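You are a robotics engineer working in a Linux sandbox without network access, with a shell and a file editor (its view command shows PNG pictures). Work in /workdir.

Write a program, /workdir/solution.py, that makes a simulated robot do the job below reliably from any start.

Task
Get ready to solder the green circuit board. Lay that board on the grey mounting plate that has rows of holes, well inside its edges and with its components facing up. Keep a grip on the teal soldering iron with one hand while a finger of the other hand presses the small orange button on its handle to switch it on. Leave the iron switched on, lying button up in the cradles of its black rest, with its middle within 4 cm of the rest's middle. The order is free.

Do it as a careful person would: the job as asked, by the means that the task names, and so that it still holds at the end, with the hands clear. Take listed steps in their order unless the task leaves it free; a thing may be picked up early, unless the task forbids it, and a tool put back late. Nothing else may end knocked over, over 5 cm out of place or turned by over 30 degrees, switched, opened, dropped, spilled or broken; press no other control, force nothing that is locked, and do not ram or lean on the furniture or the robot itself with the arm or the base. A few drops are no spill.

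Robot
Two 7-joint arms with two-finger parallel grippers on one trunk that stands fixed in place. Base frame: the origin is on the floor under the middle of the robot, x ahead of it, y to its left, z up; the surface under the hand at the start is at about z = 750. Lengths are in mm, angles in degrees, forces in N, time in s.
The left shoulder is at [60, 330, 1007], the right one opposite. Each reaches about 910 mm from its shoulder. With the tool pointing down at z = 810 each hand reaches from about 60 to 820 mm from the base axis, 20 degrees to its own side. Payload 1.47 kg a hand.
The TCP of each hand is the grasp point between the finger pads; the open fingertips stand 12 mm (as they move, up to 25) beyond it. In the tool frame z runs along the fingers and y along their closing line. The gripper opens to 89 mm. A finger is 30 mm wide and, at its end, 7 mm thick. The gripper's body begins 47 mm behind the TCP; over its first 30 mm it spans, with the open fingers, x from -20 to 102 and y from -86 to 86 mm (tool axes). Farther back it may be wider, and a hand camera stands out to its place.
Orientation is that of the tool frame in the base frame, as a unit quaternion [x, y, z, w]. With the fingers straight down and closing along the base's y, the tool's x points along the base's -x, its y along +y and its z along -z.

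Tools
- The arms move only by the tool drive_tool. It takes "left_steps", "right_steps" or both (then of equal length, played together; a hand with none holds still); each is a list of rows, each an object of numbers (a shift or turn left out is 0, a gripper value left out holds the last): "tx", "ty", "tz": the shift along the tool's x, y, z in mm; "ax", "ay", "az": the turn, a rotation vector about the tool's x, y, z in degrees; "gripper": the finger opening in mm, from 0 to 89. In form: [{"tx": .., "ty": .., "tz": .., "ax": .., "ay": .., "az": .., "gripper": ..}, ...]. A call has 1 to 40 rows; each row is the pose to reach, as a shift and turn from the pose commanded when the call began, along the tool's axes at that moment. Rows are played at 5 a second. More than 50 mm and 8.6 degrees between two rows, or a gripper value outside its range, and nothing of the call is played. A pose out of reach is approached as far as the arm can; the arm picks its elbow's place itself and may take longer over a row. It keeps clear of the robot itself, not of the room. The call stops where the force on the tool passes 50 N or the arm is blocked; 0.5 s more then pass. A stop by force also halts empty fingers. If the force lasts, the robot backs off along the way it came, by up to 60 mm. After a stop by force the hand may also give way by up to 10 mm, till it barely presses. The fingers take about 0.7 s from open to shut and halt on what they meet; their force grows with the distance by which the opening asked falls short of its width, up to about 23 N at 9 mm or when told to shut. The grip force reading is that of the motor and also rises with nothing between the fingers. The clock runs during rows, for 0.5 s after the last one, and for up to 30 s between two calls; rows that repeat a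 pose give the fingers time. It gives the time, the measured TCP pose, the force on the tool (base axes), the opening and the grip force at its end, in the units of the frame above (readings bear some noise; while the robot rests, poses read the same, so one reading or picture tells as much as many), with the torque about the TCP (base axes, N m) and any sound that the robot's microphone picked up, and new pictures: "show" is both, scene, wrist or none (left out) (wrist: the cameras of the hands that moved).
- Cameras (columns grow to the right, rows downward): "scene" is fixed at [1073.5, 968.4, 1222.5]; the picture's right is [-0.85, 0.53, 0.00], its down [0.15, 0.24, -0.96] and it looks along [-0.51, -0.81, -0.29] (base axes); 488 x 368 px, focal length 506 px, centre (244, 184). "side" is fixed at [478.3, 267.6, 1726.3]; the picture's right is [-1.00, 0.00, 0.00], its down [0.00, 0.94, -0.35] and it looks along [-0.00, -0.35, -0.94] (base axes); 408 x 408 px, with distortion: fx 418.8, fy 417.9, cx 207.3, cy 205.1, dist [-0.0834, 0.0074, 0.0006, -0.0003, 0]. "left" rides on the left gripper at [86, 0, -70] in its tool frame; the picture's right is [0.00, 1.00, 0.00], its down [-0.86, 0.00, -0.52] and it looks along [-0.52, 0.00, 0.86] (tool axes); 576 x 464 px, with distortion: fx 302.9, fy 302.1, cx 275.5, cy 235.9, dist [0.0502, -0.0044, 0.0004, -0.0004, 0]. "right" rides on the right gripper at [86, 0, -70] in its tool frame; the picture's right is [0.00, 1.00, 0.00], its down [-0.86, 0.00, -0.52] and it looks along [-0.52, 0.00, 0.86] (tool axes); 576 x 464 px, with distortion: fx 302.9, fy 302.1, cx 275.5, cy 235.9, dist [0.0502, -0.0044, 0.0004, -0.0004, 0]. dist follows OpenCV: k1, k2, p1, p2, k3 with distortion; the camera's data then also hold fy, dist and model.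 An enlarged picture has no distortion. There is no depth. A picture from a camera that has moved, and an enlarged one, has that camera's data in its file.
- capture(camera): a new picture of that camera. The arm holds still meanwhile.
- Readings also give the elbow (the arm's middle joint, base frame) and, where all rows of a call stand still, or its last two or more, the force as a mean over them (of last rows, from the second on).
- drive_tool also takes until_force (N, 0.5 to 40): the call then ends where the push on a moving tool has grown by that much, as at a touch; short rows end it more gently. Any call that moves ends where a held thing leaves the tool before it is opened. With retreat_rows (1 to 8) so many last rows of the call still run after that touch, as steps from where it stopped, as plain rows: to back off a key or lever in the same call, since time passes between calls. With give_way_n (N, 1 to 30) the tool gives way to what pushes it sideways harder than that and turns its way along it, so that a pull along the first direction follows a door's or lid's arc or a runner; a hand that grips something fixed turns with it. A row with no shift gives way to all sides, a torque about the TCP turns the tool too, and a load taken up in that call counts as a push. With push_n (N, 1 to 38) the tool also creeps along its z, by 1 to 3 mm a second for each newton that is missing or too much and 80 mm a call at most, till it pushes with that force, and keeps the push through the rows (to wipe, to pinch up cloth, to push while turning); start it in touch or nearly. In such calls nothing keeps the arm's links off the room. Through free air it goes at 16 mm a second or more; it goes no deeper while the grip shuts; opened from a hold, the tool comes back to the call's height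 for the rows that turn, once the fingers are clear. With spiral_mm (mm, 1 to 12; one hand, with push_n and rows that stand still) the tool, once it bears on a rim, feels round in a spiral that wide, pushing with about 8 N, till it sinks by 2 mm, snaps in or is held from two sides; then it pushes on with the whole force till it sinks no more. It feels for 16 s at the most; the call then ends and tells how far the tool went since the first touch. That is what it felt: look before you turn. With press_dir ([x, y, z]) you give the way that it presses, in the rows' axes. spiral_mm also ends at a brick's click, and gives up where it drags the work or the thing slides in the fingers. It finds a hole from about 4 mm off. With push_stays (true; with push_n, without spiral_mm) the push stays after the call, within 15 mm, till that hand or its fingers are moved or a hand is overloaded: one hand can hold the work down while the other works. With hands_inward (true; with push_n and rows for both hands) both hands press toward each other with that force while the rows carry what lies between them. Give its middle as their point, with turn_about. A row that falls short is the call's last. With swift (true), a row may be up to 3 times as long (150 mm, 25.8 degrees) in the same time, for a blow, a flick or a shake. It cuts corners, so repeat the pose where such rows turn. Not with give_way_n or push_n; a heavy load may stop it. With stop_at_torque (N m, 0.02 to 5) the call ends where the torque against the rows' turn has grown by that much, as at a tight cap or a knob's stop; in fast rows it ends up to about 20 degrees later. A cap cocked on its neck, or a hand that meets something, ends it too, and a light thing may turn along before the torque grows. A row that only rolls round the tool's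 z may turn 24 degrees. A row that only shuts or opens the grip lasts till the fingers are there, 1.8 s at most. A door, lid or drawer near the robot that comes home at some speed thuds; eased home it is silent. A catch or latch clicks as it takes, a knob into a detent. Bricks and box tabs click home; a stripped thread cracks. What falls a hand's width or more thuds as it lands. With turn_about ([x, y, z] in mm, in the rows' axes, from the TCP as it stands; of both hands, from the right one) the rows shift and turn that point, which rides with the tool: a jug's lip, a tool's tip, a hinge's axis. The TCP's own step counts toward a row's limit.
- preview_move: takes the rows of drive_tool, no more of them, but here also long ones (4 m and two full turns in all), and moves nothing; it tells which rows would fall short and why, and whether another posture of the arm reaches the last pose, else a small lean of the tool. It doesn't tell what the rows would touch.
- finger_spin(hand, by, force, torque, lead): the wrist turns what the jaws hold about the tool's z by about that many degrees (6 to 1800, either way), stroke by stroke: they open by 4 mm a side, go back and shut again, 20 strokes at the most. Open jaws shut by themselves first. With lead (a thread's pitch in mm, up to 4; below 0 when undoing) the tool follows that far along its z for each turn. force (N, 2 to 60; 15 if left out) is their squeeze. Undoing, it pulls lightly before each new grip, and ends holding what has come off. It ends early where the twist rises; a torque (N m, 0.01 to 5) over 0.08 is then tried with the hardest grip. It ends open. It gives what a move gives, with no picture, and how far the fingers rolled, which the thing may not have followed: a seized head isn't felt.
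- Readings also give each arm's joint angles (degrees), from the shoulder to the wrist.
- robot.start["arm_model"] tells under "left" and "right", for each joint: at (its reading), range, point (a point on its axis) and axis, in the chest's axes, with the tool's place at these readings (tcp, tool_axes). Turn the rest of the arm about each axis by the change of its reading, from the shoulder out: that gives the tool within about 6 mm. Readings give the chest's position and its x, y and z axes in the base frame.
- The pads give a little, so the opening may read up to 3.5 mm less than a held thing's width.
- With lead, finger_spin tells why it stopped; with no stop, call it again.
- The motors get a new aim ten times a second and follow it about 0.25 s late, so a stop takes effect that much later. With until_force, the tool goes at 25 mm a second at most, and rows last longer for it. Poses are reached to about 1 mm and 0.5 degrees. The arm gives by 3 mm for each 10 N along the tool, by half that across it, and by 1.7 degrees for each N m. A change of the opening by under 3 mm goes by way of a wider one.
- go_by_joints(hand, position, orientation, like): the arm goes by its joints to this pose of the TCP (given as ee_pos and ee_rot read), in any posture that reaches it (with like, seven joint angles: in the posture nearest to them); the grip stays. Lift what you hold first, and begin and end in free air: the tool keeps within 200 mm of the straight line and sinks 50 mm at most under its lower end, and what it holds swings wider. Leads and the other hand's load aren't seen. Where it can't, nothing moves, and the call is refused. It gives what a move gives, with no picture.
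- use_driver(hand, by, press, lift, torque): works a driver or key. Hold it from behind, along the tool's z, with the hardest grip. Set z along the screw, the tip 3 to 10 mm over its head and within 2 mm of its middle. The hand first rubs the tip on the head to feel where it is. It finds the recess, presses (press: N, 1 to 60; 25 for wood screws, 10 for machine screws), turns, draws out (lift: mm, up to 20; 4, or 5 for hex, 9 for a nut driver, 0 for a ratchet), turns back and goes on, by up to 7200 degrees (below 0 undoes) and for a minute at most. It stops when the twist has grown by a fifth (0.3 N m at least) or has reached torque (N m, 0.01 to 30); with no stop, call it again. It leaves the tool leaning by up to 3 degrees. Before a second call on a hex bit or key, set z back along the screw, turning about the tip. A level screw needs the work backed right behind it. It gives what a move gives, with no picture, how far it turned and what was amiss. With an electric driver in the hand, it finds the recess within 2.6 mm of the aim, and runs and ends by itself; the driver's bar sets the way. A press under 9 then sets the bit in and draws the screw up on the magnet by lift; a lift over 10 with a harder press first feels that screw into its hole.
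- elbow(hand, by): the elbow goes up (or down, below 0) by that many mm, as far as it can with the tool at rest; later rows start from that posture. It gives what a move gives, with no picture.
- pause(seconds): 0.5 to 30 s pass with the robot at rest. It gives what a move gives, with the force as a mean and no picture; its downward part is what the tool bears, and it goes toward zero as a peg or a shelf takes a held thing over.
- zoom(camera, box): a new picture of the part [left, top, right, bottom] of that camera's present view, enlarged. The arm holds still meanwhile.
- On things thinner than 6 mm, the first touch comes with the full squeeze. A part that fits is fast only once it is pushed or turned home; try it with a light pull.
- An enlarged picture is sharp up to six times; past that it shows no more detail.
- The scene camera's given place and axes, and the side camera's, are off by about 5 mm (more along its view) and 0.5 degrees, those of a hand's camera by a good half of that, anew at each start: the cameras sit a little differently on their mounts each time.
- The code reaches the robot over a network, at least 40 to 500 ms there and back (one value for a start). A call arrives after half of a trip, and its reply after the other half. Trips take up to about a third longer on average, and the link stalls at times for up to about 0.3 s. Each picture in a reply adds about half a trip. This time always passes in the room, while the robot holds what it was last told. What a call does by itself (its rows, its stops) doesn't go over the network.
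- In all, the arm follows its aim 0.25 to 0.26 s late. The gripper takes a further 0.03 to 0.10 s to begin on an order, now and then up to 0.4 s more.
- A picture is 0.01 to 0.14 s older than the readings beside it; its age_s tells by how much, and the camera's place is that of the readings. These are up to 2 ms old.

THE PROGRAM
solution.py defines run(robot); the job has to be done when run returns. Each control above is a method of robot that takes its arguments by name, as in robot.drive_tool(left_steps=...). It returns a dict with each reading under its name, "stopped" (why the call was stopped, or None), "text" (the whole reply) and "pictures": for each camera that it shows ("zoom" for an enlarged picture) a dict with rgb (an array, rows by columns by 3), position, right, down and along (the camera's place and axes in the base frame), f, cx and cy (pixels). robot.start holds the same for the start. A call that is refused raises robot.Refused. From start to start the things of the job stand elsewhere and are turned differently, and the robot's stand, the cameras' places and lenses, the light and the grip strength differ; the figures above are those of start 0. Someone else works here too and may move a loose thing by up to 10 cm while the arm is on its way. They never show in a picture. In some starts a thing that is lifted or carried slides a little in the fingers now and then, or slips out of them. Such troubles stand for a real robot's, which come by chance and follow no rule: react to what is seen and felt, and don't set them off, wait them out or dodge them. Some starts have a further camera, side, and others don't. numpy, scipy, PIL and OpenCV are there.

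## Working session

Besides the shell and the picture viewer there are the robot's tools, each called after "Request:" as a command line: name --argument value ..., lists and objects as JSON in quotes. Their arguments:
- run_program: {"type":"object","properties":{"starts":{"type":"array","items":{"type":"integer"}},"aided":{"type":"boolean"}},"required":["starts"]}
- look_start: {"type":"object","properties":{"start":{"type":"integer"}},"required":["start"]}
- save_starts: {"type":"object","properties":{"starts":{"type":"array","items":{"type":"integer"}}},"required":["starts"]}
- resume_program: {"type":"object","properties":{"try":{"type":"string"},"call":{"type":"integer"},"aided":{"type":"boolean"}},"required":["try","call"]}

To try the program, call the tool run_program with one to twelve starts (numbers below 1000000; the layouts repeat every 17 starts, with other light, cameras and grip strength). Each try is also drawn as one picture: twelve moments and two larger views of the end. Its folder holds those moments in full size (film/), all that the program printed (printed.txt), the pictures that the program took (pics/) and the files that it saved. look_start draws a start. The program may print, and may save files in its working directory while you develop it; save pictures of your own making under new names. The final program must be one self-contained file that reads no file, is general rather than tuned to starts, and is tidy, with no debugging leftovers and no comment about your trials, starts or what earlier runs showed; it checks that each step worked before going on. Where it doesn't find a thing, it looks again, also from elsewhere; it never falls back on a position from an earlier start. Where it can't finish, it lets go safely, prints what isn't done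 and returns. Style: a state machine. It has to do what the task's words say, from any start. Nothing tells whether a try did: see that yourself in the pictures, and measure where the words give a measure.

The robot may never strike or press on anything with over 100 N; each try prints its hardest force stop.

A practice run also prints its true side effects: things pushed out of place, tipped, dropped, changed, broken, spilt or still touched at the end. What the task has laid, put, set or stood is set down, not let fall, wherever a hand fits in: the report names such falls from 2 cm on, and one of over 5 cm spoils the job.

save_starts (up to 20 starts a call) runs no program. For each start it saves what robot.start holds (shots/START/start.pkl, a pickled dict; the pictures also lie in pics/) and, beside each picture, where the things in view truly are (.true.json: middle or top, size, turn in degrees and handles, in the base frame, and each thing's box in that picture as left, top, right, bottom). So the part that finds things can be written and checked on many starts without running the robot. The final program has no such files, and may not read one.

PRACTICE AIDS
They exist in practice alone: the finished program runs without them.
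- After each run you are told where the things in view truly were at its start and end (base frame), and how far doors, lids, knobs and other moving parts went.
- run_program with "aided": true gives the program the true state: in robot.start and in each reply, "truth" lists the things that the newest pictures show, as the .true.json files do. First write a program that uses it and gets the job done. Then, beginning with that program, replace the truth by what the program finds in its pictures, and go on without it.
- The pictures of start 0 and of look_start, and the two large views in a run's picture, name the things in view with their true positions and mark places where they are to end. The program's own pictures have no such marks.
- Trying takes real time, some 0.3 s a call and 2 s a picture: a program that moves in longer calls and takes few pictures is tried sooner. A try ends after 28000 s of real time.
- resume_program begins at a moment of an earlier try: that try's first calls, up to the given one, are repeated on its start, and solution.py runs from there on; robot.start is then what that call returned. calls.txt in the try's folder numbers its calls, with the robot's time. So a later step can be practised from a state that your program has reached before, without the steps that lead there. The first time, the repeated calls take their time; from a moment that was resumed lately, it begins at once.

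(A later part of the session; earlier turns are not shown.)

View /workdir/dev/s0.png

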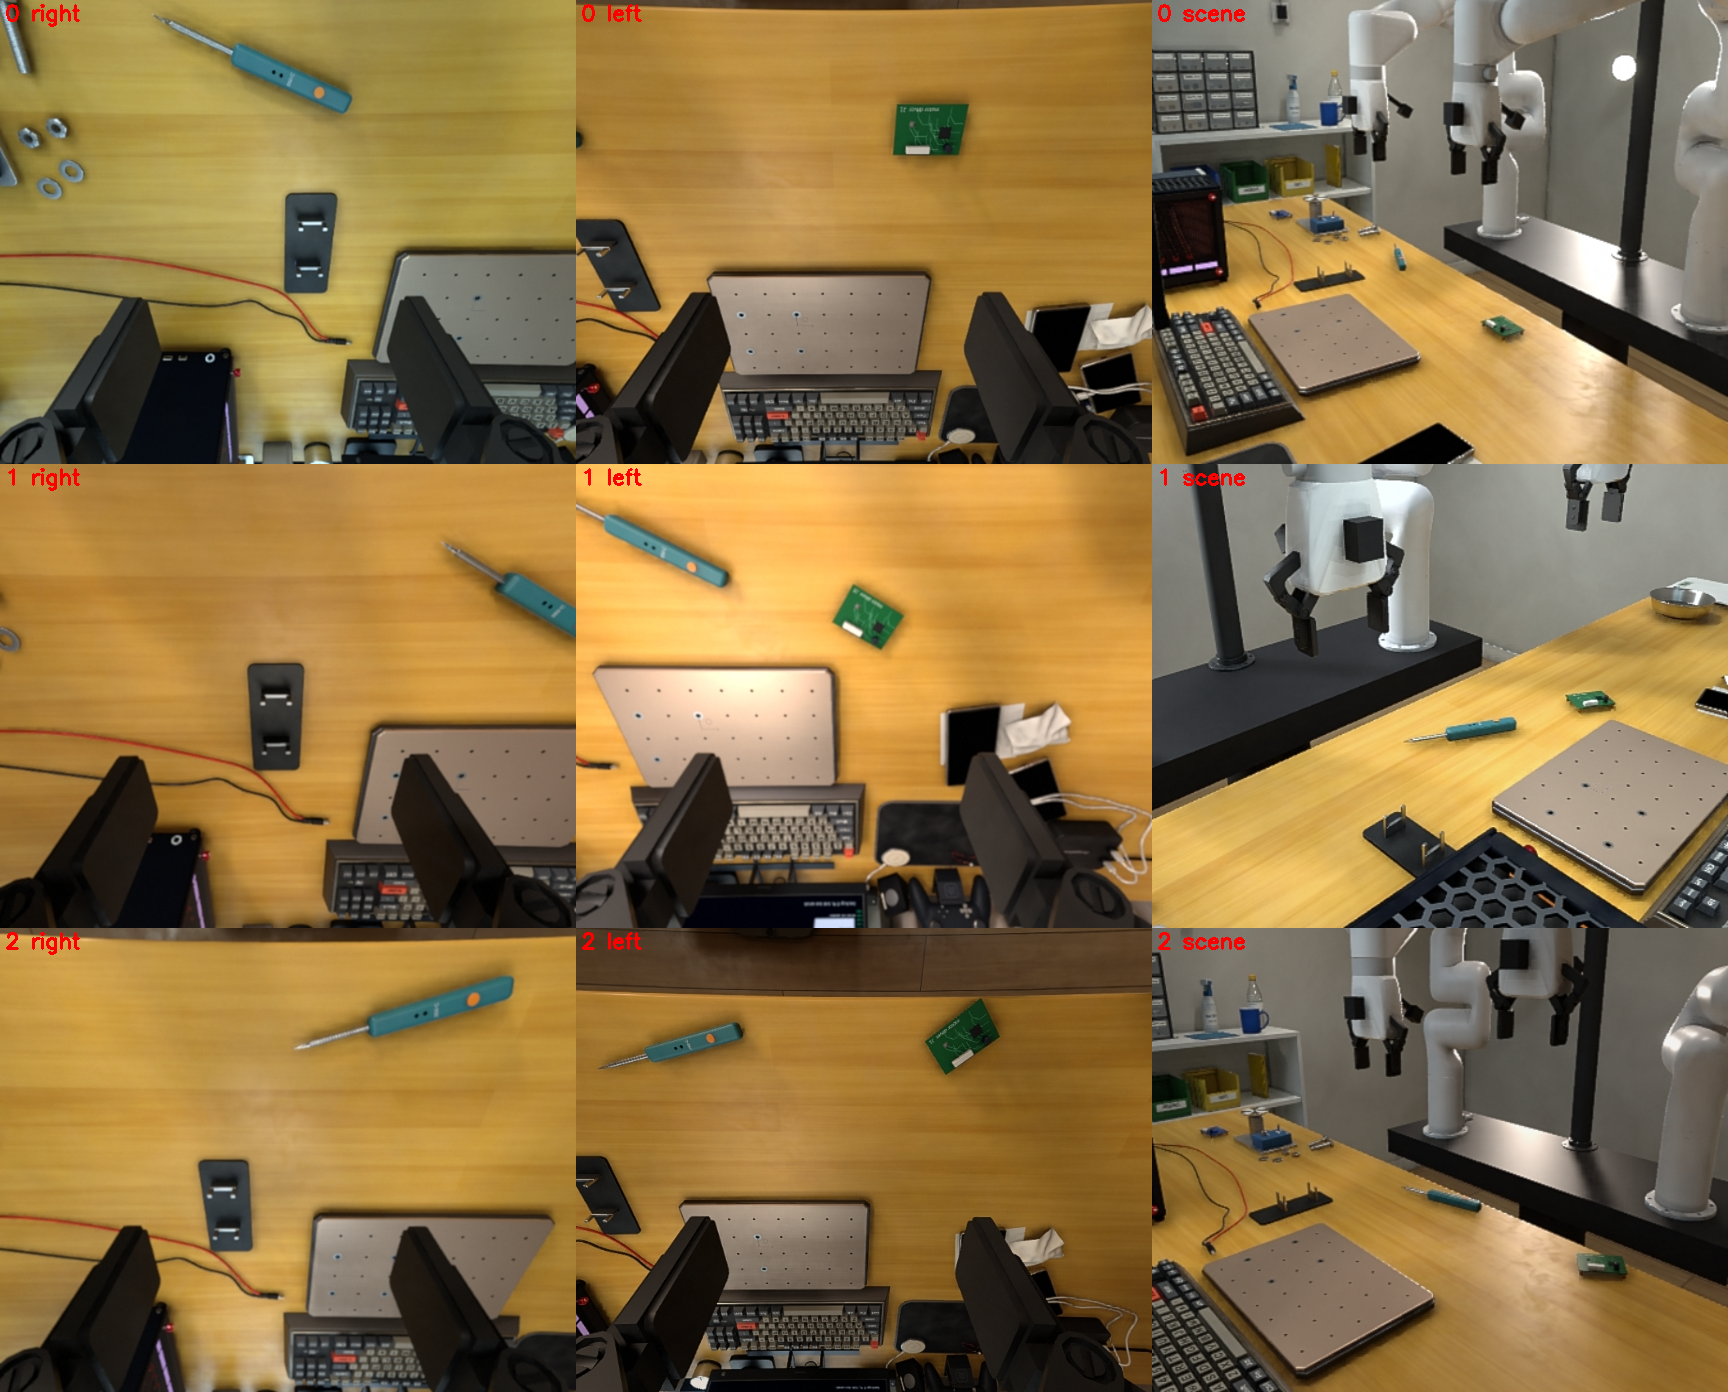

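```bash
cd /workdir; cat > dev/sheet2.py <<'E'
import pickle,sys,cv2,numpy as np
ss=list(map(int,sys.argv[2:]))
ims=[]
for s in ss:
    d=pickle.load(open(f'shots/{s}/start.pkl','rb'))
    for c in ('right','left'):
        im=d['pictures'][c]['rgb']; im=cv2.resize(im,(346,278),interpolation=cv2.INTER_AREA).copy()
        cv2.putText(im,f'{s} {c}',(5,20),0,0.6,(255,0,0),2); ims.append(im)
while len(ims)%6: ims.append(ims[0]*0)
cv2.imwrite(sys.argv[1],np.vstack([np.hstack(ims[i:i+6]) for i in range(0,len(ims),6)])[:,:,::-1])
E
python3 dev/sheet2.py dev/s1.png $(seq 3 16)
```

```text
(no output)
```

View /workdir/dev/s1.png

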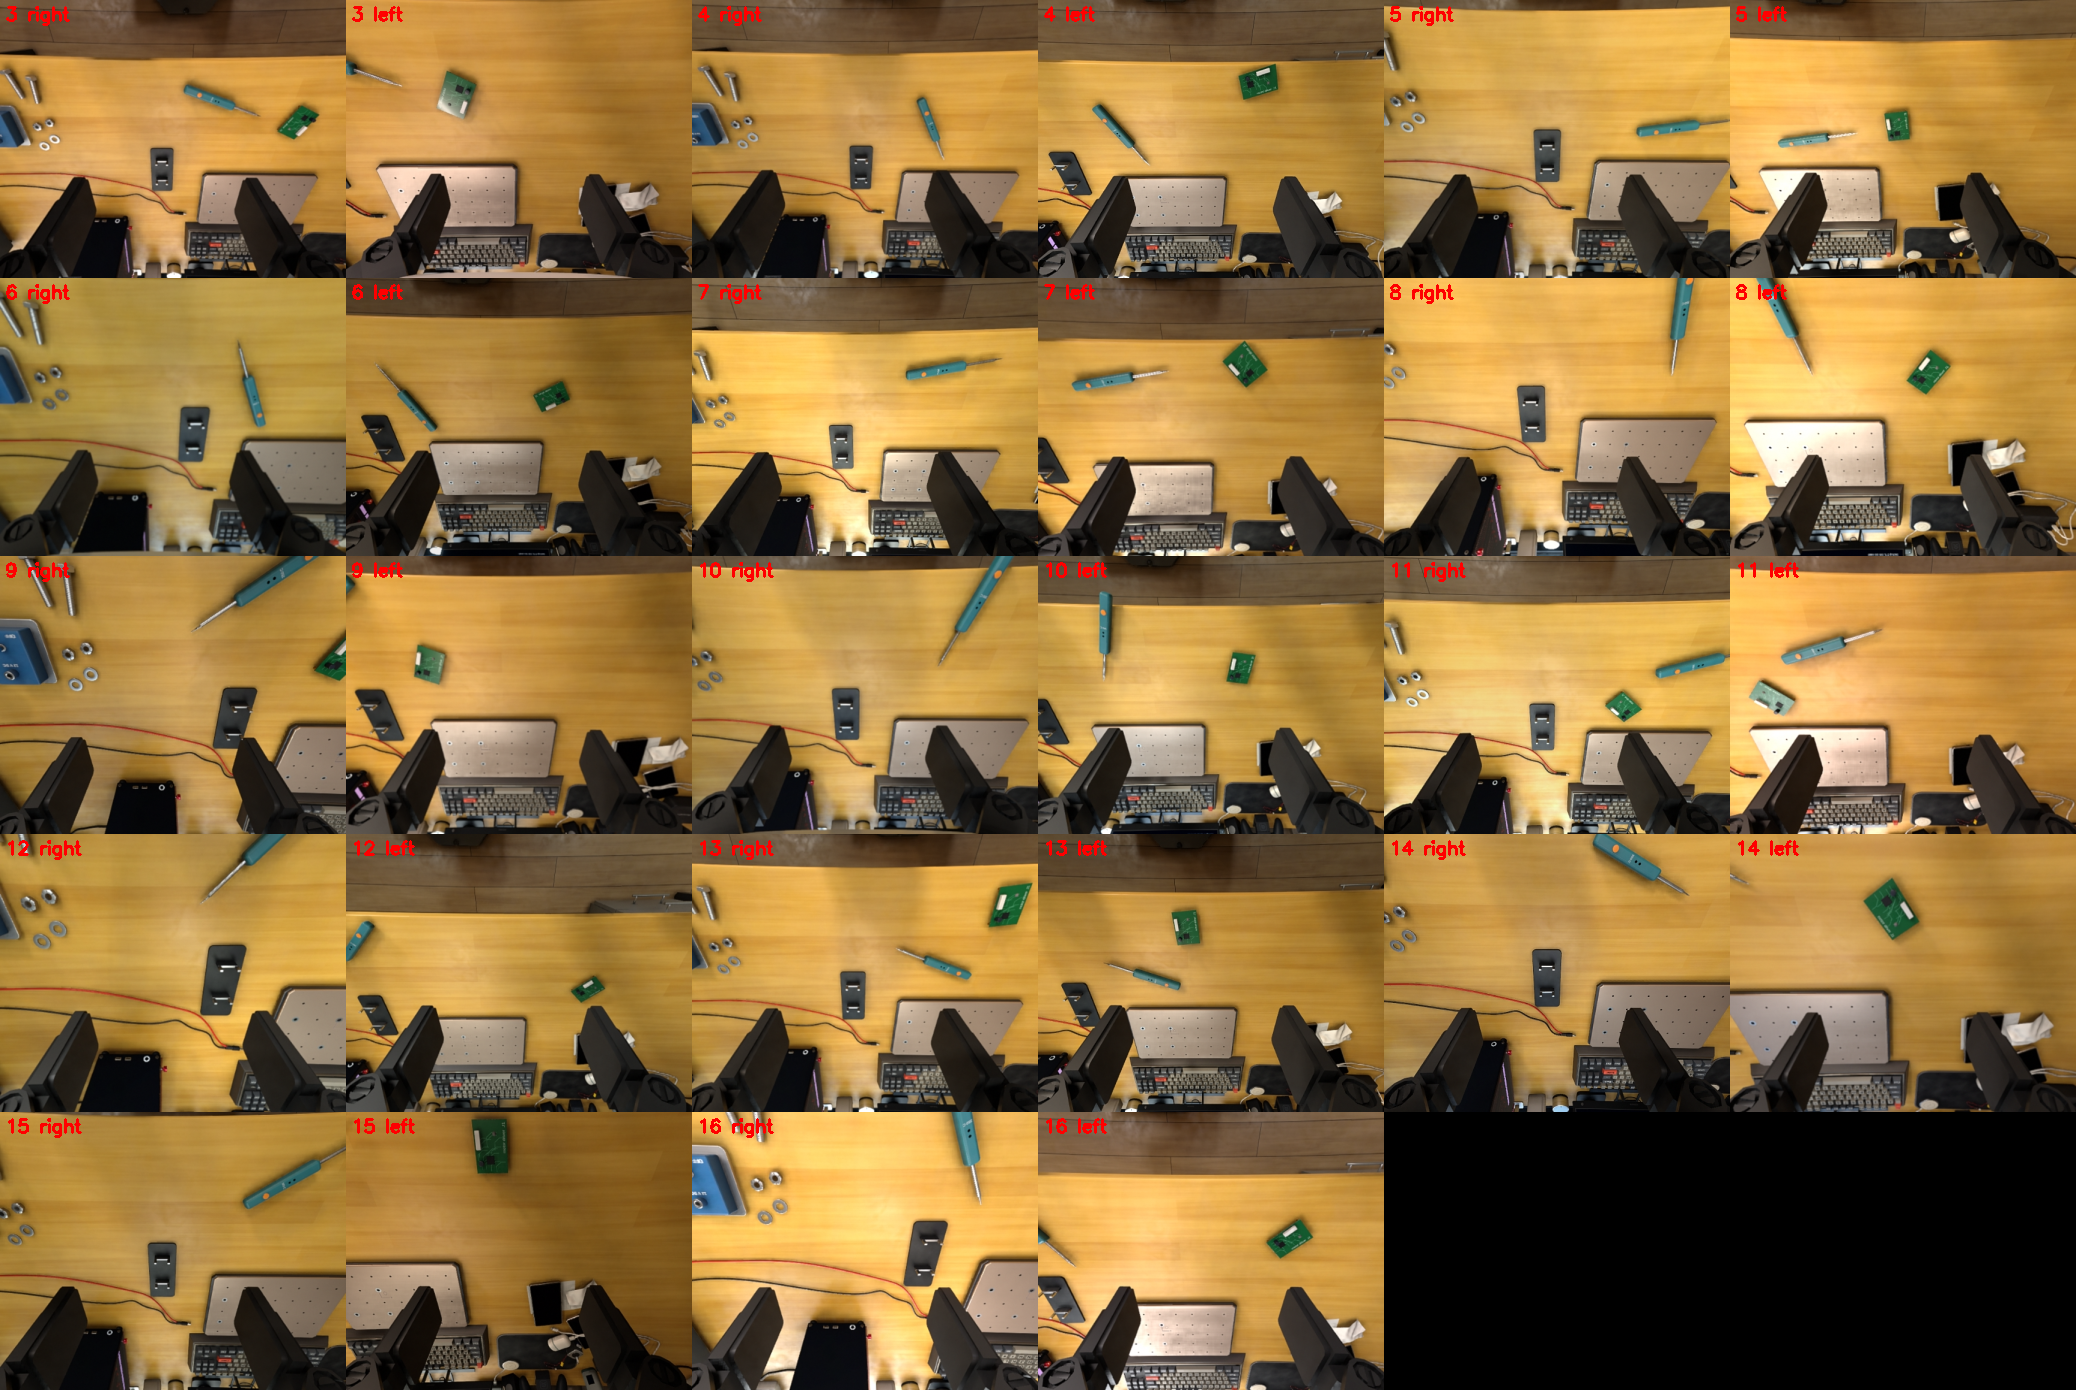

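```bash
cd /workdir; cat > dev/base.py <<'E'
import numpy as np, cv2
from scipy.spatial.transform import Rotation as Rot
def down(yaw, lean=0):
    # yaw: direction of tool x (camera side)
    R=Rot.from_euler('z',yaw-180,degrees=True)*Rot.from_quat([0,1,0,0])
    return R*Rot.from_euler('y',lean,degrees=True)
class H:
    def __init__(s,robot): s.r=robot; s.last=robot.start
    def pose(s,h): return np.array(s.last[h+'_ee_pos']),Rot.from_quat(s.last[h+'_ee_rot'])
    def rows(s,h,p,R,grip=None,step=35,astep=8):
        p0,R0=s.pose(h); d=R0.inv().apply(np.array(p,float)-p0); a=np.degrees((R0.inv()*R).as_rotvec())
        n=int(max(1,np.ceil(np.linalg.norm(d)/step),np.ceil(np.linalg.norm(a)/astep)))
        out=[]
        for i in range(1,n+1):
            r=dict(zip(('tx','ty','tz','ax','ay','az'),map(float,np.r_[d,a]*i/n)))
            if grip is not None: r['gripper']=grip
            out.append(r)
        return out
    def go(s,h,p,R,grip=None,step=35,**k):
        s.last=s.r.drive_tool(**{h+'_steps':s.rows(h,p,R,grip,step)},**k); print(h,np.round(p),'->',s.last[h+'_ee_pos'],s.last['stopped'],s.last[h+'_joint angles'],s.last[h+'_wrist_force'],s.last[h+'_grip_width']); return s.last
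def proj(pic,P):
    d=np.array(P,float)-pic['position']; z=d@pic['along']
    return np.array([pic['cx']+pic['f']*(d@pic['right'])/z,pic['cy']+pic['f']*(d@pic['down'])/z])
E
cat dev/base.py > solution.py; cat >> solution.py <<'E'
def run(robot):
    h=H(robot)
    print(robot.start.keys())
    def z(c,P,w=70):
        pic=robot.capture(camera=c)['pictures'][c]; u,v=proj(pic,P)
        r=robot.zoom(camera=c,box=[int(u-w),int(v-w),int(u+w),int(v+w)]); print({k:(v if k!='rgb' else v.shape) for k,v in r['pictures']['zoom'].items()}, r['text'])
    r=h.go('right',[640,-210,880],down(180)); print(r['text'])
    z('right',[620,-210,765],130)
    h.go('right',[600,-300,860],down(270)); z('right',[620,-210,765],140)
    h.go('right',[440,-250,860],down(248)); z('right',[425,-250,765],140)
    h.go('left',[438,175,860],down(180)); z('left',[438,175,760],80)
    h.go('left',[380,175,830],down(180,-20)); z('left',[438,175,760],80)
    h.go('left',[438,275,830],down(90,-20)); z('left',[438,175,760],80)
    robot.capture(camera='scene')
    robot.zoom(camera='scene',box=[140,60,340,280])
E
```

```text
(no output)
```

Request:
run_program --starts '[0]' --aided true

```text
start 0: the program crashed; ended at 8 s after 9 calls; force stops 0; side effects: none; picture: runs/002_start0/film.png
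truly, at the start (base frame, mm): circuit board middle [438.0, 175.0, 760.0], turned -90.0 degrees; mounting plate top [726.0, 53.0, 766.0], turned -90.0 degrees; soldering iron middle [418.0, -267.0, 759.0], turned 158.0 degrees; soldering iron button middle [440.0, -212.0, 769.0], slid to -0.0 (shut 0.0, open 2.0); iron rest top [608.0, -210.0, 770.0], turned -90.0 degrees; iron rest middle [620.0, -210.0, 767.0], turned -90.0 degrees; nut middle [475.0, -465.0, 754.0], turned -90.0 degrees; washer middle [520.0, -470.0, 751.0], turned -90.0 degrees; bolt middle [400.0, -470.0, 759.0], turned -10.0 degrees; upper door latch middle [829.0, -315.0, 934.0], turned to 0.0 degrees (shut 0.0, open 90.0); nut middle [485.0, -495.0, 754.0], turned -70.0 degrees; washer middle [540.0, -500.0, 751.0], turned -90.0 degrees; bolt middle [390.0, -505.0, 759.0], turned 7.0 degrees; mounting plate middle [726.0, 53.0, 758.0], turned -90.0 degrees; supply lead middle [670.0, -482.0, 753.0]; supply lead middle [711.0, -467.0, 753.0]
truly, at the end (base frame, mm): circuit board middle [438.0, 175.0, 760.0], turned -90.0 degrees; mounting plate top [726.0, 53.0, 766.0], turned -90.0 degrees; soldering iron middle [418.0, -267.0, 759.0], turned 158.0 degrees; soldering iron button middle [440.0, -212.0, 769.0], slid to -0.0 (shut 0.0, open 2.0); iron rest top [608.0, -210.0, 770.0], turned -90.0 degrees; iron rest middle [620.0, -210.0, 767.0], turned -90.0 degrees; barrel plug middle [793.0, -153.0, 755.0], turned -100.0 degrees; supply lead middle [670.0, -482.0, 753.0]; computer power button middle [806.0, -351.0, 772.0], slid to -0.0 (shut 0.0, open 2.0); upper door latch middle [829.0, -315.0, 934.0], turned to 0.0 degrees (shut 0.0, open 90.0); supply lead middle [711.0, -467.0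, 753.0]; lower door latch middle [829.0, -315.0, 781.0], turned to -0.0 degrees (shut 0.0, open 90.0); bolt middle [400.0, -470.0, 759.0], turned -10.0 degrees; bolt middle [390.0, -505.0, 759.0], turned 7.0 degrees; right arrow key middle [872.0, -106.0, 780.0], slid to -0.0 (shut 0.0, open 4.0); down arrow key middle [872.0, -87.0, 780.0], slid to -0.0 (shut 0.0, open 4.0)
truly, parts that move: soldering iron button slides from 0 (shut) to 2 (open) mm: -0 at the start, -0 to -0 on the way, -0 at the end; upper door latch turns from 0 (shut) to 90 (open) degrees: 0 at the start, 0 to 0 on the way, 0 at the end; lower door latch turns from 0 (shut) to 90 (open) degrees: -0 at the start, -0 to -0 on the way, -0 at the end; computer power button slides from 0 (shut) to 2 (open) mm: -0 at the start, -0 to -0 on the way, -0 at the end; right arrow key slides from 0 (shut) to 4 (open) mm: -0 at the start, -0 to -0 on the way, -0 at the end; down arrow key slides from 0 (shut) to 4 (open) mm: -0 at the start, -0 to -0 on the way, -0 at the end; left arrow key slides from 0 (shut) to 4 (open) mm: -0 at the start, -0 to -0 on the way, -0 at the end; up arrow key slides from 0 (shut) to 4 (open) mm: -0 at the start, -0 to -0 on the way, -0 at the end
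e: 2.0
left_ee_pos: [453.2, 94.0, 1014.2]
left_ee_rot: [0.0, 1.0, 0.0, 0.0]
left_wrist_force: [-0.5, 0.2, -0.1]
left_wrist_torque: [0.02, -0.02, -0.02]
left_grip_width: 88.7
left_gripper_force: 0.2
left_joint angles: [26.0, -3.6, 4.8, 113.2, 0.3, 70.4, -149.3]
left_elbow: [88.1, 309.8, 1305.3]
right_ee_pos: [640.6, -212.0, 876.2]
right_ee_rot: [0.0, 1.0, 0.0, -0.001]
right_wrist_force: [0.0, 0.7, -0.8]
right_wrist_torque: [0.01, 0.0, 0.01]
right_grip_width: 88.8
right_gripper_force: 0.0
right_joint angles: [27.0, 29.8, -19.0, 93.5, 10.9, 58.7, -175.3]
right_elbow: [237.1, -258.5, 1237.5]
right joints allow a turn about the tool's z of: [360.0, 0.0]
chest position: [-0.1, -0.1, 1007.0]
chest axes: [[1.0, 0.0001, 0.0], [-0.0001, 1.0, 0.0], [0.0, 0.0, 1.0]]
{'position': array([ 555.3, -211.6,  946.4]), 'right': array([ 9.e-04,  1.e+00, -5.e-04]), 'down': array([ 8.567e-01, -6.000e-04,  5.157e-01]), 'along': array([ 0.5157, -0.0009, -0.8567]), 'f': 543.0, 'cx': 283.4, 'cy': 338.7, 'age_s': 0.097, 'rgb': (461, 576, 3)} 1.79 times; it has an f, cx and cy of its own
right [ 600 -300  860] -> [619.7, -254.1, 869.3] None [-48.0, 86.3, 102.7, 96.2, -85.0, 102.3, -175.2] [0.0, -0.5, -0.2] 88.8
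{'position': array([ 558.4, -313.8,  939.5]), 'right': array([-0.6977,  0.7163, -0.0008]), 'down': array([0.6139, 0.5986, 0.5147]), 'along': array([ 0.3691,  0.3586, -0.8574]), 'f': 503.0, 'cx': 214.5, 'cy': 207.7, 'age_s': 0.073, 'rgb': (461, 576, 3)} 1.66 times; it has an f, cx and cy of its own
right [ 440 -250  860] -> [566.9, -252.9, 869.1] None [-51.5, 99.0, 112.1, 108.8, -91.8, 113.7, -175.1] [0.7, -0.6, -0.1] 88.8
Traceback (most recent call last):
  File "solution.py", line 33, in run
    h.go('right',[440,-250,860],down(248)); z('right',[425,-250,765],140)
                                            ~^^^^^^^^^^^^^^^^^^^^^^^^^^^^
  File "solution.py", line 29, in z
    r=robot.zoom(camera=c,box=[int(u-w),int(v-w),int(u+w),int(v+w)]); print({k:(v if k!='rgb' else v.shape) for k,v in r['pictures']['zoom'].items()}, r['text'])
Refused: -93 is not a number from 0 to 464
```

```bash
cd /workdir; ls -R runs/002_start0; cat runs/002_start0/calls.txt; head -5 runs/002_start0/printed.txt
```

```text
runs/002_start0:
calls.txt
film
film.png
pics
printed.txt
solution.py

runs/002_start0/film:
00_0s.png
01_0s.png
02_0s.png
03_5s.png
04_5s.png
05_5s.png
06_5s.png
07_5s.png
08_5s.png
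09_8s.png
10_8s.png
11_8s.png

runs/002_start0/pics:
000_left.json
000_left.png
000_right.json
000_right.png
000_scene.json
000_scene.png
000_side.json
000_side.png
002_right.json
002_right.png
003_zoom.json
003_zoom.png
006_right.json
006_right.png
007_zoom.json
007_zoom.png
009_right.json
009_right.png
1 2.0 s drive_tool
2 2.1 s capture
3 2.3 s zoom
4 5.1 s drive_tool
5 5.2 s capture
6 5.4 s zoom
7 7.2 s drive_tool
8 7.3 s capture
dict_keys(['stopped', 'text', 'time', 'left_ee_pos', 'left_ee_rot', 'left_wrist_force', 'left_wrist_torque', 'left_grip_width', 'left_gripper_force', 'left_joint angles', 'left_elbow', 'right_ee_pos', 'right_ee_rot', 'right_wrist_force', 'right_wrist_torque', 'right_grip_width', 'right_gripper_force', 'right_joint angles', 'right_elbow', 'chest position', 'chest axes', 'truth', 'pictures', 'arm_model'])
right [ 640 -210  880] -> [640.6, -212.0, 876.2] None [27.0, 29.8, -19.0, 93.5, 10.9, 58.7, -175.3] [0.0, 0.7, -0.8] 88.8
time: 2.0
left_ee_pos: [453.2, 94.0, 1014.2]
left_ee_rot: [0.0, 1.0, 0.0, 0.0]
```

```bash
cd /workdir; cat > dev/cat.py <<'E'
import sys,cv2,numpy as np
# cat.py out cols width files...
out=sys.argv[1]; cols=int(sys.argv[2]); W=int(sys.argv[3])
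ims=[cv2.imread(f) for f in sys.argv[4:]]
ims=[cv2.resize(i,(W,int(i.shape[0]*W/i.shape[1])),interpolation=cv2.INTER_AREA if W<i.shape[1] else cv2.INTER_CUBIC) for i in ims]
Hh=max(i.shape[0] for i in ims)
ims=[np.vstack([i,np.zeros((Hh-i.shape[0],W,3),np.uint8)]) for i in ims]
for i,f in zip(ims,sys.argv[4:]): cv2.putText(i,'/'.join(f.split('/')[-3:]).replace('/pics','').replace('.png',''),(4,14),0,0.45,(255,0,255),1)
while len(ims)%cols: ims.append(ims[0]*0)
cv2.imwrite(out,np.vstack([np.hstack(ims[i:i+cols]) for i in range(0,len(ims),cols)]))
E
python3 dev/cat.py dev/v.png 2 576 runs/002_start0/pics/003_zoom.png runs/002_start0/pics/007_zoom.png runs/002_start0/film/00_0s.png runs/002_start0/film/11_8s.png
```

```text
(no output)
```

View /workdir/dev/v.png

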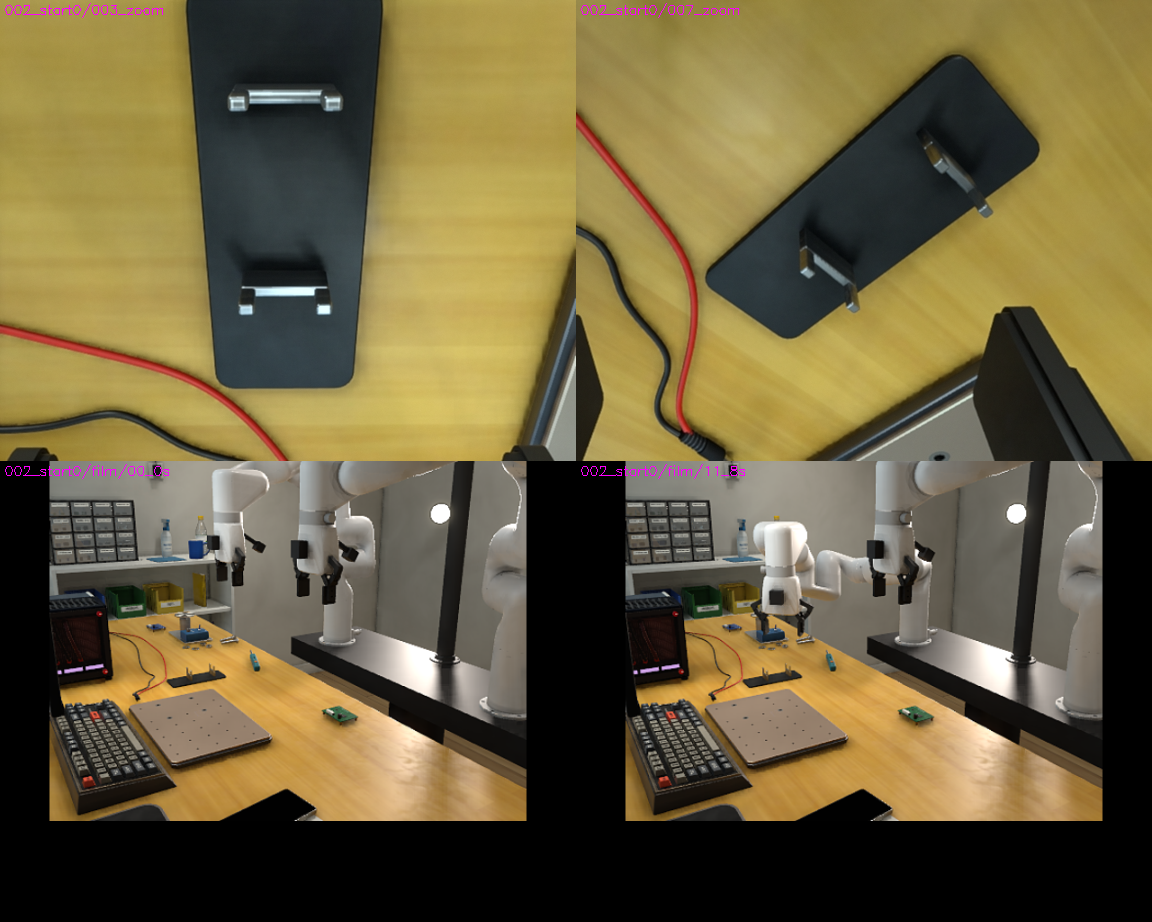

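```bash
cd /workdir; cat > dev/base.py <<'E'
import numpy as np, cv2
from scipy.spatial.transform import Rotation as Rot
SH={'left':np.array([60.,330,1007]),'right':np.array([60.,-330,1007])}
R0=Rot.from_quat([1,0,0,0])
def wrap(a): return (a+180)%360-180
def down(yaw, lean=0, roll=0):
    return Rot.from_euler('z',yaw,degrees=True)*R0*Rot.from_euler('YX',[lean,roll],degrees=True)
def split(R):
    z=R.apply([0,0,1]); ax=np.cross([0,0,-1],z); s=np.linalg.norm(ax)
    sw=ax/max(s,1e-9)*np.arctan2(s,-z[2])
    x=(Rot.from_rotvec(-sw)*R).apply([1,0,0])
    return np.degrees(np.arctan2(x[1],x[0])),sw
def azim(h,p,R):
    w=p-247*R.apply([0,0,1])-SH[h]; return np.degrees(np.arctan2(w[1],w[0]))
class H:
    def __init__(s,robot): s.r=robot; s.last=robot.start
    def pose(s,h): return np.array(s.last[h+'_ee_pos']),Rot.from_quat(s.last[h+'_ee_rot'])
    def rows(s,h,p,R,grip=None,step=35,astep=8):
        p=np.array(p,float)
        p0,Ra=s.pose(h); y0,s0=split(Ra); y1,s1=split(R)
        j7=s.last[h+'_joint angles'][6]*(1 if h=='left' else -1)
        a0=azim(h,p0,Ra); a1=azim(h,p,R)
        y0=a0+j7+wrap(y0-a0-j7); y1=a1+wrap(y1-a1)
        n=int(max(1,np.ceil(np.linalg.norm(p-p0)/step),np.ceil(np.hypot(y1-y0,np.degrees(np.linalg.norm(s1-s0)))/astep)))
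        return [(p0+(p-p0)*t,Rot.from_rotvec(s0+(s1-s0)*t)*down(y0+(y1-y0)*t)) for t in np.arange(1,n+1)/n]
    def rel(s,h,poses,grip=None):
        p0,Ra=s.pose(h); out=[]; prev=np.zeros(3)
        for p,R in poses:
            r=dict(zip(('tx','ty','tz','ax','ay','az'),map(float,np.r_[Ra.inv().apply(p-p0),np.degrees((Ra.inv()*R).as_rotvec())])))
            if grip is not None: r['gripper']=grip
            out.append(r)
        return out
    def go(s,h,p,R,grip=None,step=35,hold=0,**k):
        poses=s.rows(h,p,R,grip,step); poses+=poses[-1:]*hold
        for i in range(0,len(poses),20):
            s.last=s.r.drive_tool(**{h+'_steps':s.rel(h,poses[i:i+20],grip)},**k)
            if s.last['stopped']: break
        print(h,np.round(p,1),'->',s.last[h+'_ee_pos'],round(np.degrees((s.pose(h)[1].inv()*R).magnitude()),1),s.last['stopped'],s.last[h+'_joint angles'],s.last[h+'_wrist_force'],s.last[h+'_grip_width'],s.last[h+'_gripper_force']); return s.last
    def z(s,c,P,w=70):
        pic=s.r.capture(camera=c)['pictures'][c]; u,v=proj(pic,P); Hh,W=pic['rgb'].shape[:2]
        u=np.clip(u,w,W-w); v=np.clip(v,w*.8,Hh-w*.8)
        return s.r.zoom(camera=c,box=[int(u-w),int(v-w*.8),int(u+w),int(v+w*.8)])
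def proj(pic,P):
    d=np.array(P,float)-pic['position']; z=d@pic['along']
    return np.array([pic['cx']+pic['f']*(d@pic['right'])/z,pic['cy']+pic['f']*(d@pic['down'])/z])
E
cat dev/base.py > solution.py; cat >> solution.py <<'E'
def run(robot):
    h=H(robot); z=h.z
    r=robot.preview_move(right_steps=[{'tx':-400,'tz':100}]); print(r)
    r=robot.preview_move(right_steps=[{'tx':-40,'tz':100}]); print(r)
    h.go('right',[620,-270,850],down(-90,-10)); z('right',[620,-210,765],140)
    h.go('right',[440,-250,860],down(68)); z('right',[425,-250,765],150)
    h.go('right',[425,-250,830],down(-22,-20)); z('right',[425,-250,765],180)
    h.go('right',[500,-100,800],down(0))
    for g in (89,70,55,40,20,0):
        h.go('right',[500,-100,785],down(0),g,hold=4,show='wrist')
        r=h.go('right',[500,-100,755],down(0),step=2,until_force=3)
    print(r['text'])
    h.go('right',[500,-200,900],down(0))
    h.go('left',[400,175,860],down(0)); z('left',[438,175,760],80)
    h.go('left',[438,175,810],down(0,-25)); z('left',[438,175,760],100)
    h.go('left',[438,175,810],down(90,-25)); z('left',[438,175,760],100)
    h.go('left',[438,175,950],down(90))
    r=robot.capture(camera='scene'); z('scene',[438,175,1020],60); z('scene',[500,-200,970],50)
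E
```

```text
(no output)
```

Request:
run_program --starts '[0]' --aided true

```text
start 0: the program ran to its end; ended at 59 s after 42 calls; force stops 0; side effects: none; picture: runs/003_start0/film.png
truly, at the start (base frame, mm): circuit board middle [438.0, 175.0, 760.0], turned -90.0 degrees; mounting plate top [726.0, 53.0, 766.0], turned -90.0 degrees; soldering iron middle [418.0, -267.0, 759.0], turned 158.0 degrees; soldering iron button middle [440.0, -212.0, 769.0], slid to -0.0 (shut 0.0, open 2.0); iron rest top [608.0, -210.0, 770.0], turned -90.0 degrees; iron rest middle [620.0, -210.0, 767.0], turned -90.0 degrees; nut middle [475.0, -465.0, 754.0], turned -90.0 degrees; washer middle [520.0, -470.0, 751.0], turned -90.0 degrees; bolt middle [400.0, -470.0, 759.0], turned -10.0 degrees; upper door latch middle [829.0, -315.0, 934.0], turned to 0.0 degrees (shut 0.0, open 90.0); nut middle [485.0, -495.0, 754.0], turned -70.0 degrees; washer middle [540.0, -500.0, 751.0], turned -90.0 degrees; bolt middle [390.0, -505.0, 759.0], turned 7.0 degrees; mounting plate middle [726.0, 53.0, 758.0], turned -90.0 degrees; supply lead middle [670.0, -482.0, 753.0]; supply lead middle [711.0, -467.0, 753.0]
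truly, at the end (base frame, mm): circuit board middle [438.0, 175.0, 760.0], turned -90.0 degrees; mounting plate top [726.0, 53.0, 766.0], turned -90.0 degrees; soldering iron middle [418.0, -267.0, 759.0], turned 158.0 degrees; soldering iron button middle [440.0, -212.0, 769.0], slid to -0.0 (shut 0.0, open 2.0); iron rest top [608.0, -210.0, 770.0], turned -90.0 degrees; iron rest middle [620.0, -210.0, 767.0], turned -90.0 degrees; nut middle [475.0, -465.0, 754.0], turned -90.0 degrees; washer middle [520.0, -470.0, 751.0], turned -90.0 degrees; bolt middle [400.0, -470.0, 759.0], turned -10.0 degrees; barrel plug middle [793.0, -153.0, 755.0], turned -100.0 degrees; nut middle [485.0, -495.0, 754.0], turned -70.0 degrees; washer middle [540.0, -500.0, 751.0], turned -90.0 degrees; upper door latch middle [829.0, -315.0, 934.0], turned to 0.0 degrees (shut 0.0, open 90.0); bolt middle [390.0, -505.0, 759.0], turned 7.0 degrees; supply lead middle [670.0, -482.0, 753.0]; mounting plate middle [726.0, 53.0, 758.0], turned -90.0 degrees
truly, parts that move: soldering iron button slides from 0 (shut) to 2 (open) mm: -0 at the start, -0 to -0 on the way, -0 at the end; upper door latch turns from 0 (shut) to 90 (open) degrees: 0 at the start, 0 to 0 on the way, 0 at the end; computer power button slides from 0 (shut) to 2 (open) mm: -0 at the start, -0 to -0 on the way, -0 at the end; lower door latch turns from 0 (shut) to 90 (open) degrees: -0 at the start, -0 to -0 on the way, -0 at the end; right arrow key slides from 0 (shut) to 4 (open) mm: -0 at the start, -0 to -0 on the way, -0 at the end; down arrow key slides from 0 (shut) to 4 (open) mm: -0 at the start, -0 to -0 on the way, -0 at the end; left arrow key slides from 0 (shut) to 4 (open) mm: -0 at the start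, -0 to -0 on the way, -0 at the end; run switch turns from -22 (shut) to 22 (open) degrees: -22 at the start, -22 to -22 on the way, -22 at the end
es on the row's line, as far along as the tool got [81.3, 38.7, -56.2, 119.6, 45.5, 46.5, -3.0] [0.7, 0.1, 0.4] 39.9 0.4
right [ 500 -100  785] -> [500.2, -99.9, 784.9] 0.4 None [81.5, 37.5, -57.3, 119.2, 44.0, 48.0, -2.4] [-0.4, 0.1, 0.1] 20.1 0.0
right [ 500 -100  755] -> [501.0, -101.6, 775.3] 0.4 stopped in row 7 (right hand): the force on the tool changed by as much as was asked; the commanded pose now lies on the row's line, as far along as the tool got [80.2, 38.4, -55.8, 119.2, 45.1, 47.0, -3.3] [-0.9, 0.2, 0.1] 20.1 0.1
right [ 500 -100  785] -> [499.4, -100.1, 785.0] 0.5 None [81.8, 36.8, -57.1, 120.1, 43.9, 46.6, -2.8] [-0.1, -0.8, -0.8] 0.0 17.9
right [ 500 -100  755] -> [499.3, -100.1, 774.4] 0.5 stopped in row 9 (right hand): the force on the tool changed by as much as was asked; the commanded pose now lies on the row's line, as far along as the tool got [80.5, 37.8, -55.4, 120.1, 45.0, 45.6, -3.5] [0.7, -0.7, 0.4] 0.0 17.2
time: 43.6
left_ee_pos: [453.1, 94.0, 1014.3]
left_ee_rot: [0.0, 1.0, 0.0, 0.0]
left_wrist_force: [0.5, 0.7, 0.2]
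left_wrist_torque: [0.01, 0.0, -0.04]
left_grip_width: 88.7
left_gripper_force: 0.1
left_joint angles: [26.0, -3.6, 4.8, 113.2, 0.3, 70.4, -149.3]
left_elbow: [88.1, 309.8, 1305.3]
right_ee_pos: [499.3, -100.1, 774.4]
right_ee_rot: [1.0, 0.003, 0.003, -0.002]
right_wrist_force: [0.7, -0.7, 0.4]
right_wrist_torque: [-0.03, 0.02, 0.02]
right_grip_width: 0.0
right_gripper_force: 17.2
right_joint angles: [80.5, 37.8, -55.4, 120.1, 45.0, 45.6, -3.5]
right_elbow: [133.2, -133.7, 1219.4]
right joints allow a turn about the tool's z of: [190.0, -240.0]
chest position: [-0.1, -0.1, 1007.0]
chest axes: [[1.0, 0.0, 0.0], [0.0, 1.0, 0.0], [0.0, 0.0, 1.0]]
stopped in row 9 (right hand): the force on the tool changed by as much as was asked; the commanded pose now lies on the row's line, as far along as the tool got
right [ 500 -200  900] -> [498.8, -196.1, 900.3] 0.2 None [97.1, 19.7, -84.3, 124.7, 23.9, 55.7, -0.9] [-0.2, 0.4, -0.3] 0.0 17.6
left [400 175 860] -> [399.7, 175.2, 860.0] 0.5 None [11.7, -8.8, 12.8, 145.5, 3.0, 43.3, 21.9] [-0.5, -0.8, -0.5] 88.7 0.1
left [438 175 810] -> [438.1, 174.4, 809.9] 0.3 None [8.9, 20.0, 10.1, 117.9, 4.9, 66.0, 15.9] [1.2, 0.0, -0.1] 88.7 0.0
left [438 175 810] -> [438.9, 174.2, 811.4] 0.2 None [8.1, 3.6, 6.5, 144.1, 45.5, 34.2, 66.0] [-0.5, -0.4, 0.5] 88.7 0.1
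left [438 175 950] -> [436.6, 173.0, 946.1] 0.2 None [9.3, -10.5, 12.8, 131.5, 2.4, 58.9, 110.7] [-0.4, 0.2, -0.8] 88.7 0.1
```

```bash
cd /workdir; head -22 runs/003_start0/printed.txt | cut -c1-700 | sed 's/stopped in row.*tool got/STOP/'; ls runs/003_start0/pics/*.png | xargs -n1 basename | tr '\n' ' '; python3 dev/cat.py dev/v.png 3 576 runs/003_start0/pics/*zoom.png runs/003_start0/pics/*_right.png; python3 dev/cat.py dev/v.png 3 576 runs/003_start0/pics/*zoom.png  $(ls runs/003_start0/pics/*_right.png | tail -1)
```

```text
{'stopped': None, 'text': 'right hand would fall short: row 1 (row 1: joint 7 at its end (1 is at the shoulder); short by 143.0 mm and 0.0 degrees; no clear posture reaches the last pose from here)', 'right hand would fall short': 'row 1 (row 1: joint 7 at its end (1 is at the shoulder); short by 143.0 mm and 0.0 degrees; no clear posture reaches the last pose from here)', 'truth': [{'name': 'circuit board', 'centre': [438.0, 175.0, 760.0], 'size': [70.0, 50.0, 20.0], 'yaw': -90.0, 'tilt': 0, 'foot_top_z': [750.0, 770.0]}, {'name': 'mounting plate', 'top': [726.0, 53.0, 766.0], 'size': [264.0, 175.0], 'yaw': -90.0}, {'name': 'soldering iron', 'centre': [418.0, -267.0, 759.0], 'size': [18.0, 
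{'stopped': None, 'text': 'every row is in reach', 'every row is in reach': '', 'truth': [{'name': 'circuit board', 'centre': [438.0, 175.0, 760.0], 'size': [70.0, 50.0, 20.0], 'yaw': -90.0, 'tilt': 0, 'foot_top_z': [750.0, 770.0]}, {'name': 'mounting plate', 'top': [726.0, 53.0, 766.0], 'size': [264.0, 175.0], 'yaw': -90.0}, {'name': 'soldering iron', 'centre': [418.0, -267.0, 759.0], 'size': [18.0, 184.0, 18.0], 'yaw': 158.0, 'tilt': 0, 'foot_top_z': [750.0, 768.0]}, {'name': 'soldering iron button', 'centre': [440.0, -212.0, 769.0], 'handles': [[440.0, -212.0, 770.0]], 'moves': 'slides', 'axis': [0.0, 0.0, -1.0], 'now': -0.0, 'shut_open': [0.0, 2.0]}, {'name': 'iron rest', 'top': [608.0, 
right [ 620 -270  850] -> [620.3, -270.4, 851.5] 0.2 None [55.3, 48.2, -68.4, 100.4, 58.0, 71.8, 58.9] [-0.7, -0.1, -0.7] 88.8 0.0
right [ 440 -250  860] -> [440.2, -251.3, 860.4] 0.3 None [122.6, 16.4, -111.1, 142.2, 21.6, 45.8, -73.0] [-0.1, -0.1, 0.4] 88.8 0.1
right [ 425 -250  830] -> [424.8, -249.8, 829.1] 0.3 None [79.3, 27.0, -75.8, 129.4, 36.3, 69.2, 2.1] [-0.4, -0.1, 0.5] 88.8 0.0
right [ 500 -100  800] -> [499.6, -100.0, 799.7] 0.5 None [84.1, 36.9, -60.6, 119.2, 43.4, 49.9, -2.6] [-0.4, 0.0, 0.6] 88.8 0.1
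right [ 500 -100  785] -> [499.2, -99.3, 784.9] 0.3 None [83.1, 38.3, -58.6, 119.6, 45.2, 47.9, -3.0] [0.2, -0.6, 0.2] 88.8 0.1
right [ 500 -100  755] -> [500.0, -99.2, 762.6] 0.2 STOP [81.0, 41.1, -55.8, 119.2, 48.6, 46.2, -5.0] [0.6, 0.1, 0.8] 88.8 0.0
right [ 500 -100  785] -> [500.9, -101.5, 786.1] 0.4 None [82.4, 38.4, -58.7, 119.2, 45.3, 48.7, -3.5] [-0.7, -0.4, 0.2] 69.9 0.1
right [ 500 -100  755] -> [501.0, -100.1, 769.0] 0.4 STOP [80.6, 40.1, -56.0, 118.9, 47.1, 47.1, -4.3] [-0.7, -0.1, 0.7] 69.9 0.1
right [ 500 -100  785] -> [500.7, -100.1, 784.8] 0.6 None [82.5, 37.8, -58.1, 119.8, 45.1, 47.3, -3.6] [0.8, -0.1, 1.0] 55.2 0.1
right [ 500 -100  755] -> [499.2, -100.0, 772.1] 0.5 STOP [81.2, 38.9, -56.1, 119.9, 46.4, 45.9, -4.3] [0.7, -0.5, -0.2] 55.2 0.3
right [ 500 -100  785] -> [500.4, -99.7, 785.0] 0.4 None [82.3, 37.9, -57.9, 119.4, 44.3, 47.7, -2.3] [0.2, -0.7, -0.5] 39.9 0.1
right [ 500 -100  755] -> [499.0, -99.4, 774.3] 0.3 STOP [81.3, 38.7, -56.2, 119.6, 45.5, 46.5, -3.0] [0.7, 0.1, 0.4] 39.9 0.4
right [ 500 -100  785] -> [500.2, -99.9, 784.9] 0.4 None [81.5, 37.5, -57.3, 119.2, 44.0, 48.0, -2.4] [-0.4, 0.1, 0.1] 20.1 0.0
right [ 500 -100  755] -> [501.0, -101.6, 775.3] 0.4 STOP [80.2, 38.4, -55.8, 119.2, 45.1, 47.0, -3.3] [-0.9, 0.2, 0.1] 20.1 0.1
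right [ 500 -100  785] -> [499.4, -100.1, 785.0] 0.5 None [81.8, 36.8, -57.1, 120.1, 43.9, 46.6, -2.8] [-0.1, -0.8, -0.8] 0.0 17.9
right [ 500 -100  755] -> [499.3, -100.1, 774.4] 0.5 STOP [80.5, 37.8, -55.4, 120.1, 45.0, 45.6, -3.5] [0.7, -0.7, 0.4] 0.0 17.2
time: 43.6
left_ee_pos: [453.1, 94.0, 1014.3]
left_ee_rot: [0.0, 1.0, 0.0, 0.0]
left_wrist_force: [0.5, 0.7, 0.2]
000_left.png 000_right.png 000_scene.png 000_side.png 006_right.png 007_zoom.png 009_right.png 011_zoom.png 013_right.png 014_zoom.png 017_right.png 019_right.png 022_right.png 025_right.png 027_right.png 030_right.png 037_left.png 038_zoom.png 040_left.png 041_zoom.png 044_left.png 045_zoom.png 047_scene.png 048_scene.png 049_zoom.png 050_scene.png 051_zoom.png 
```

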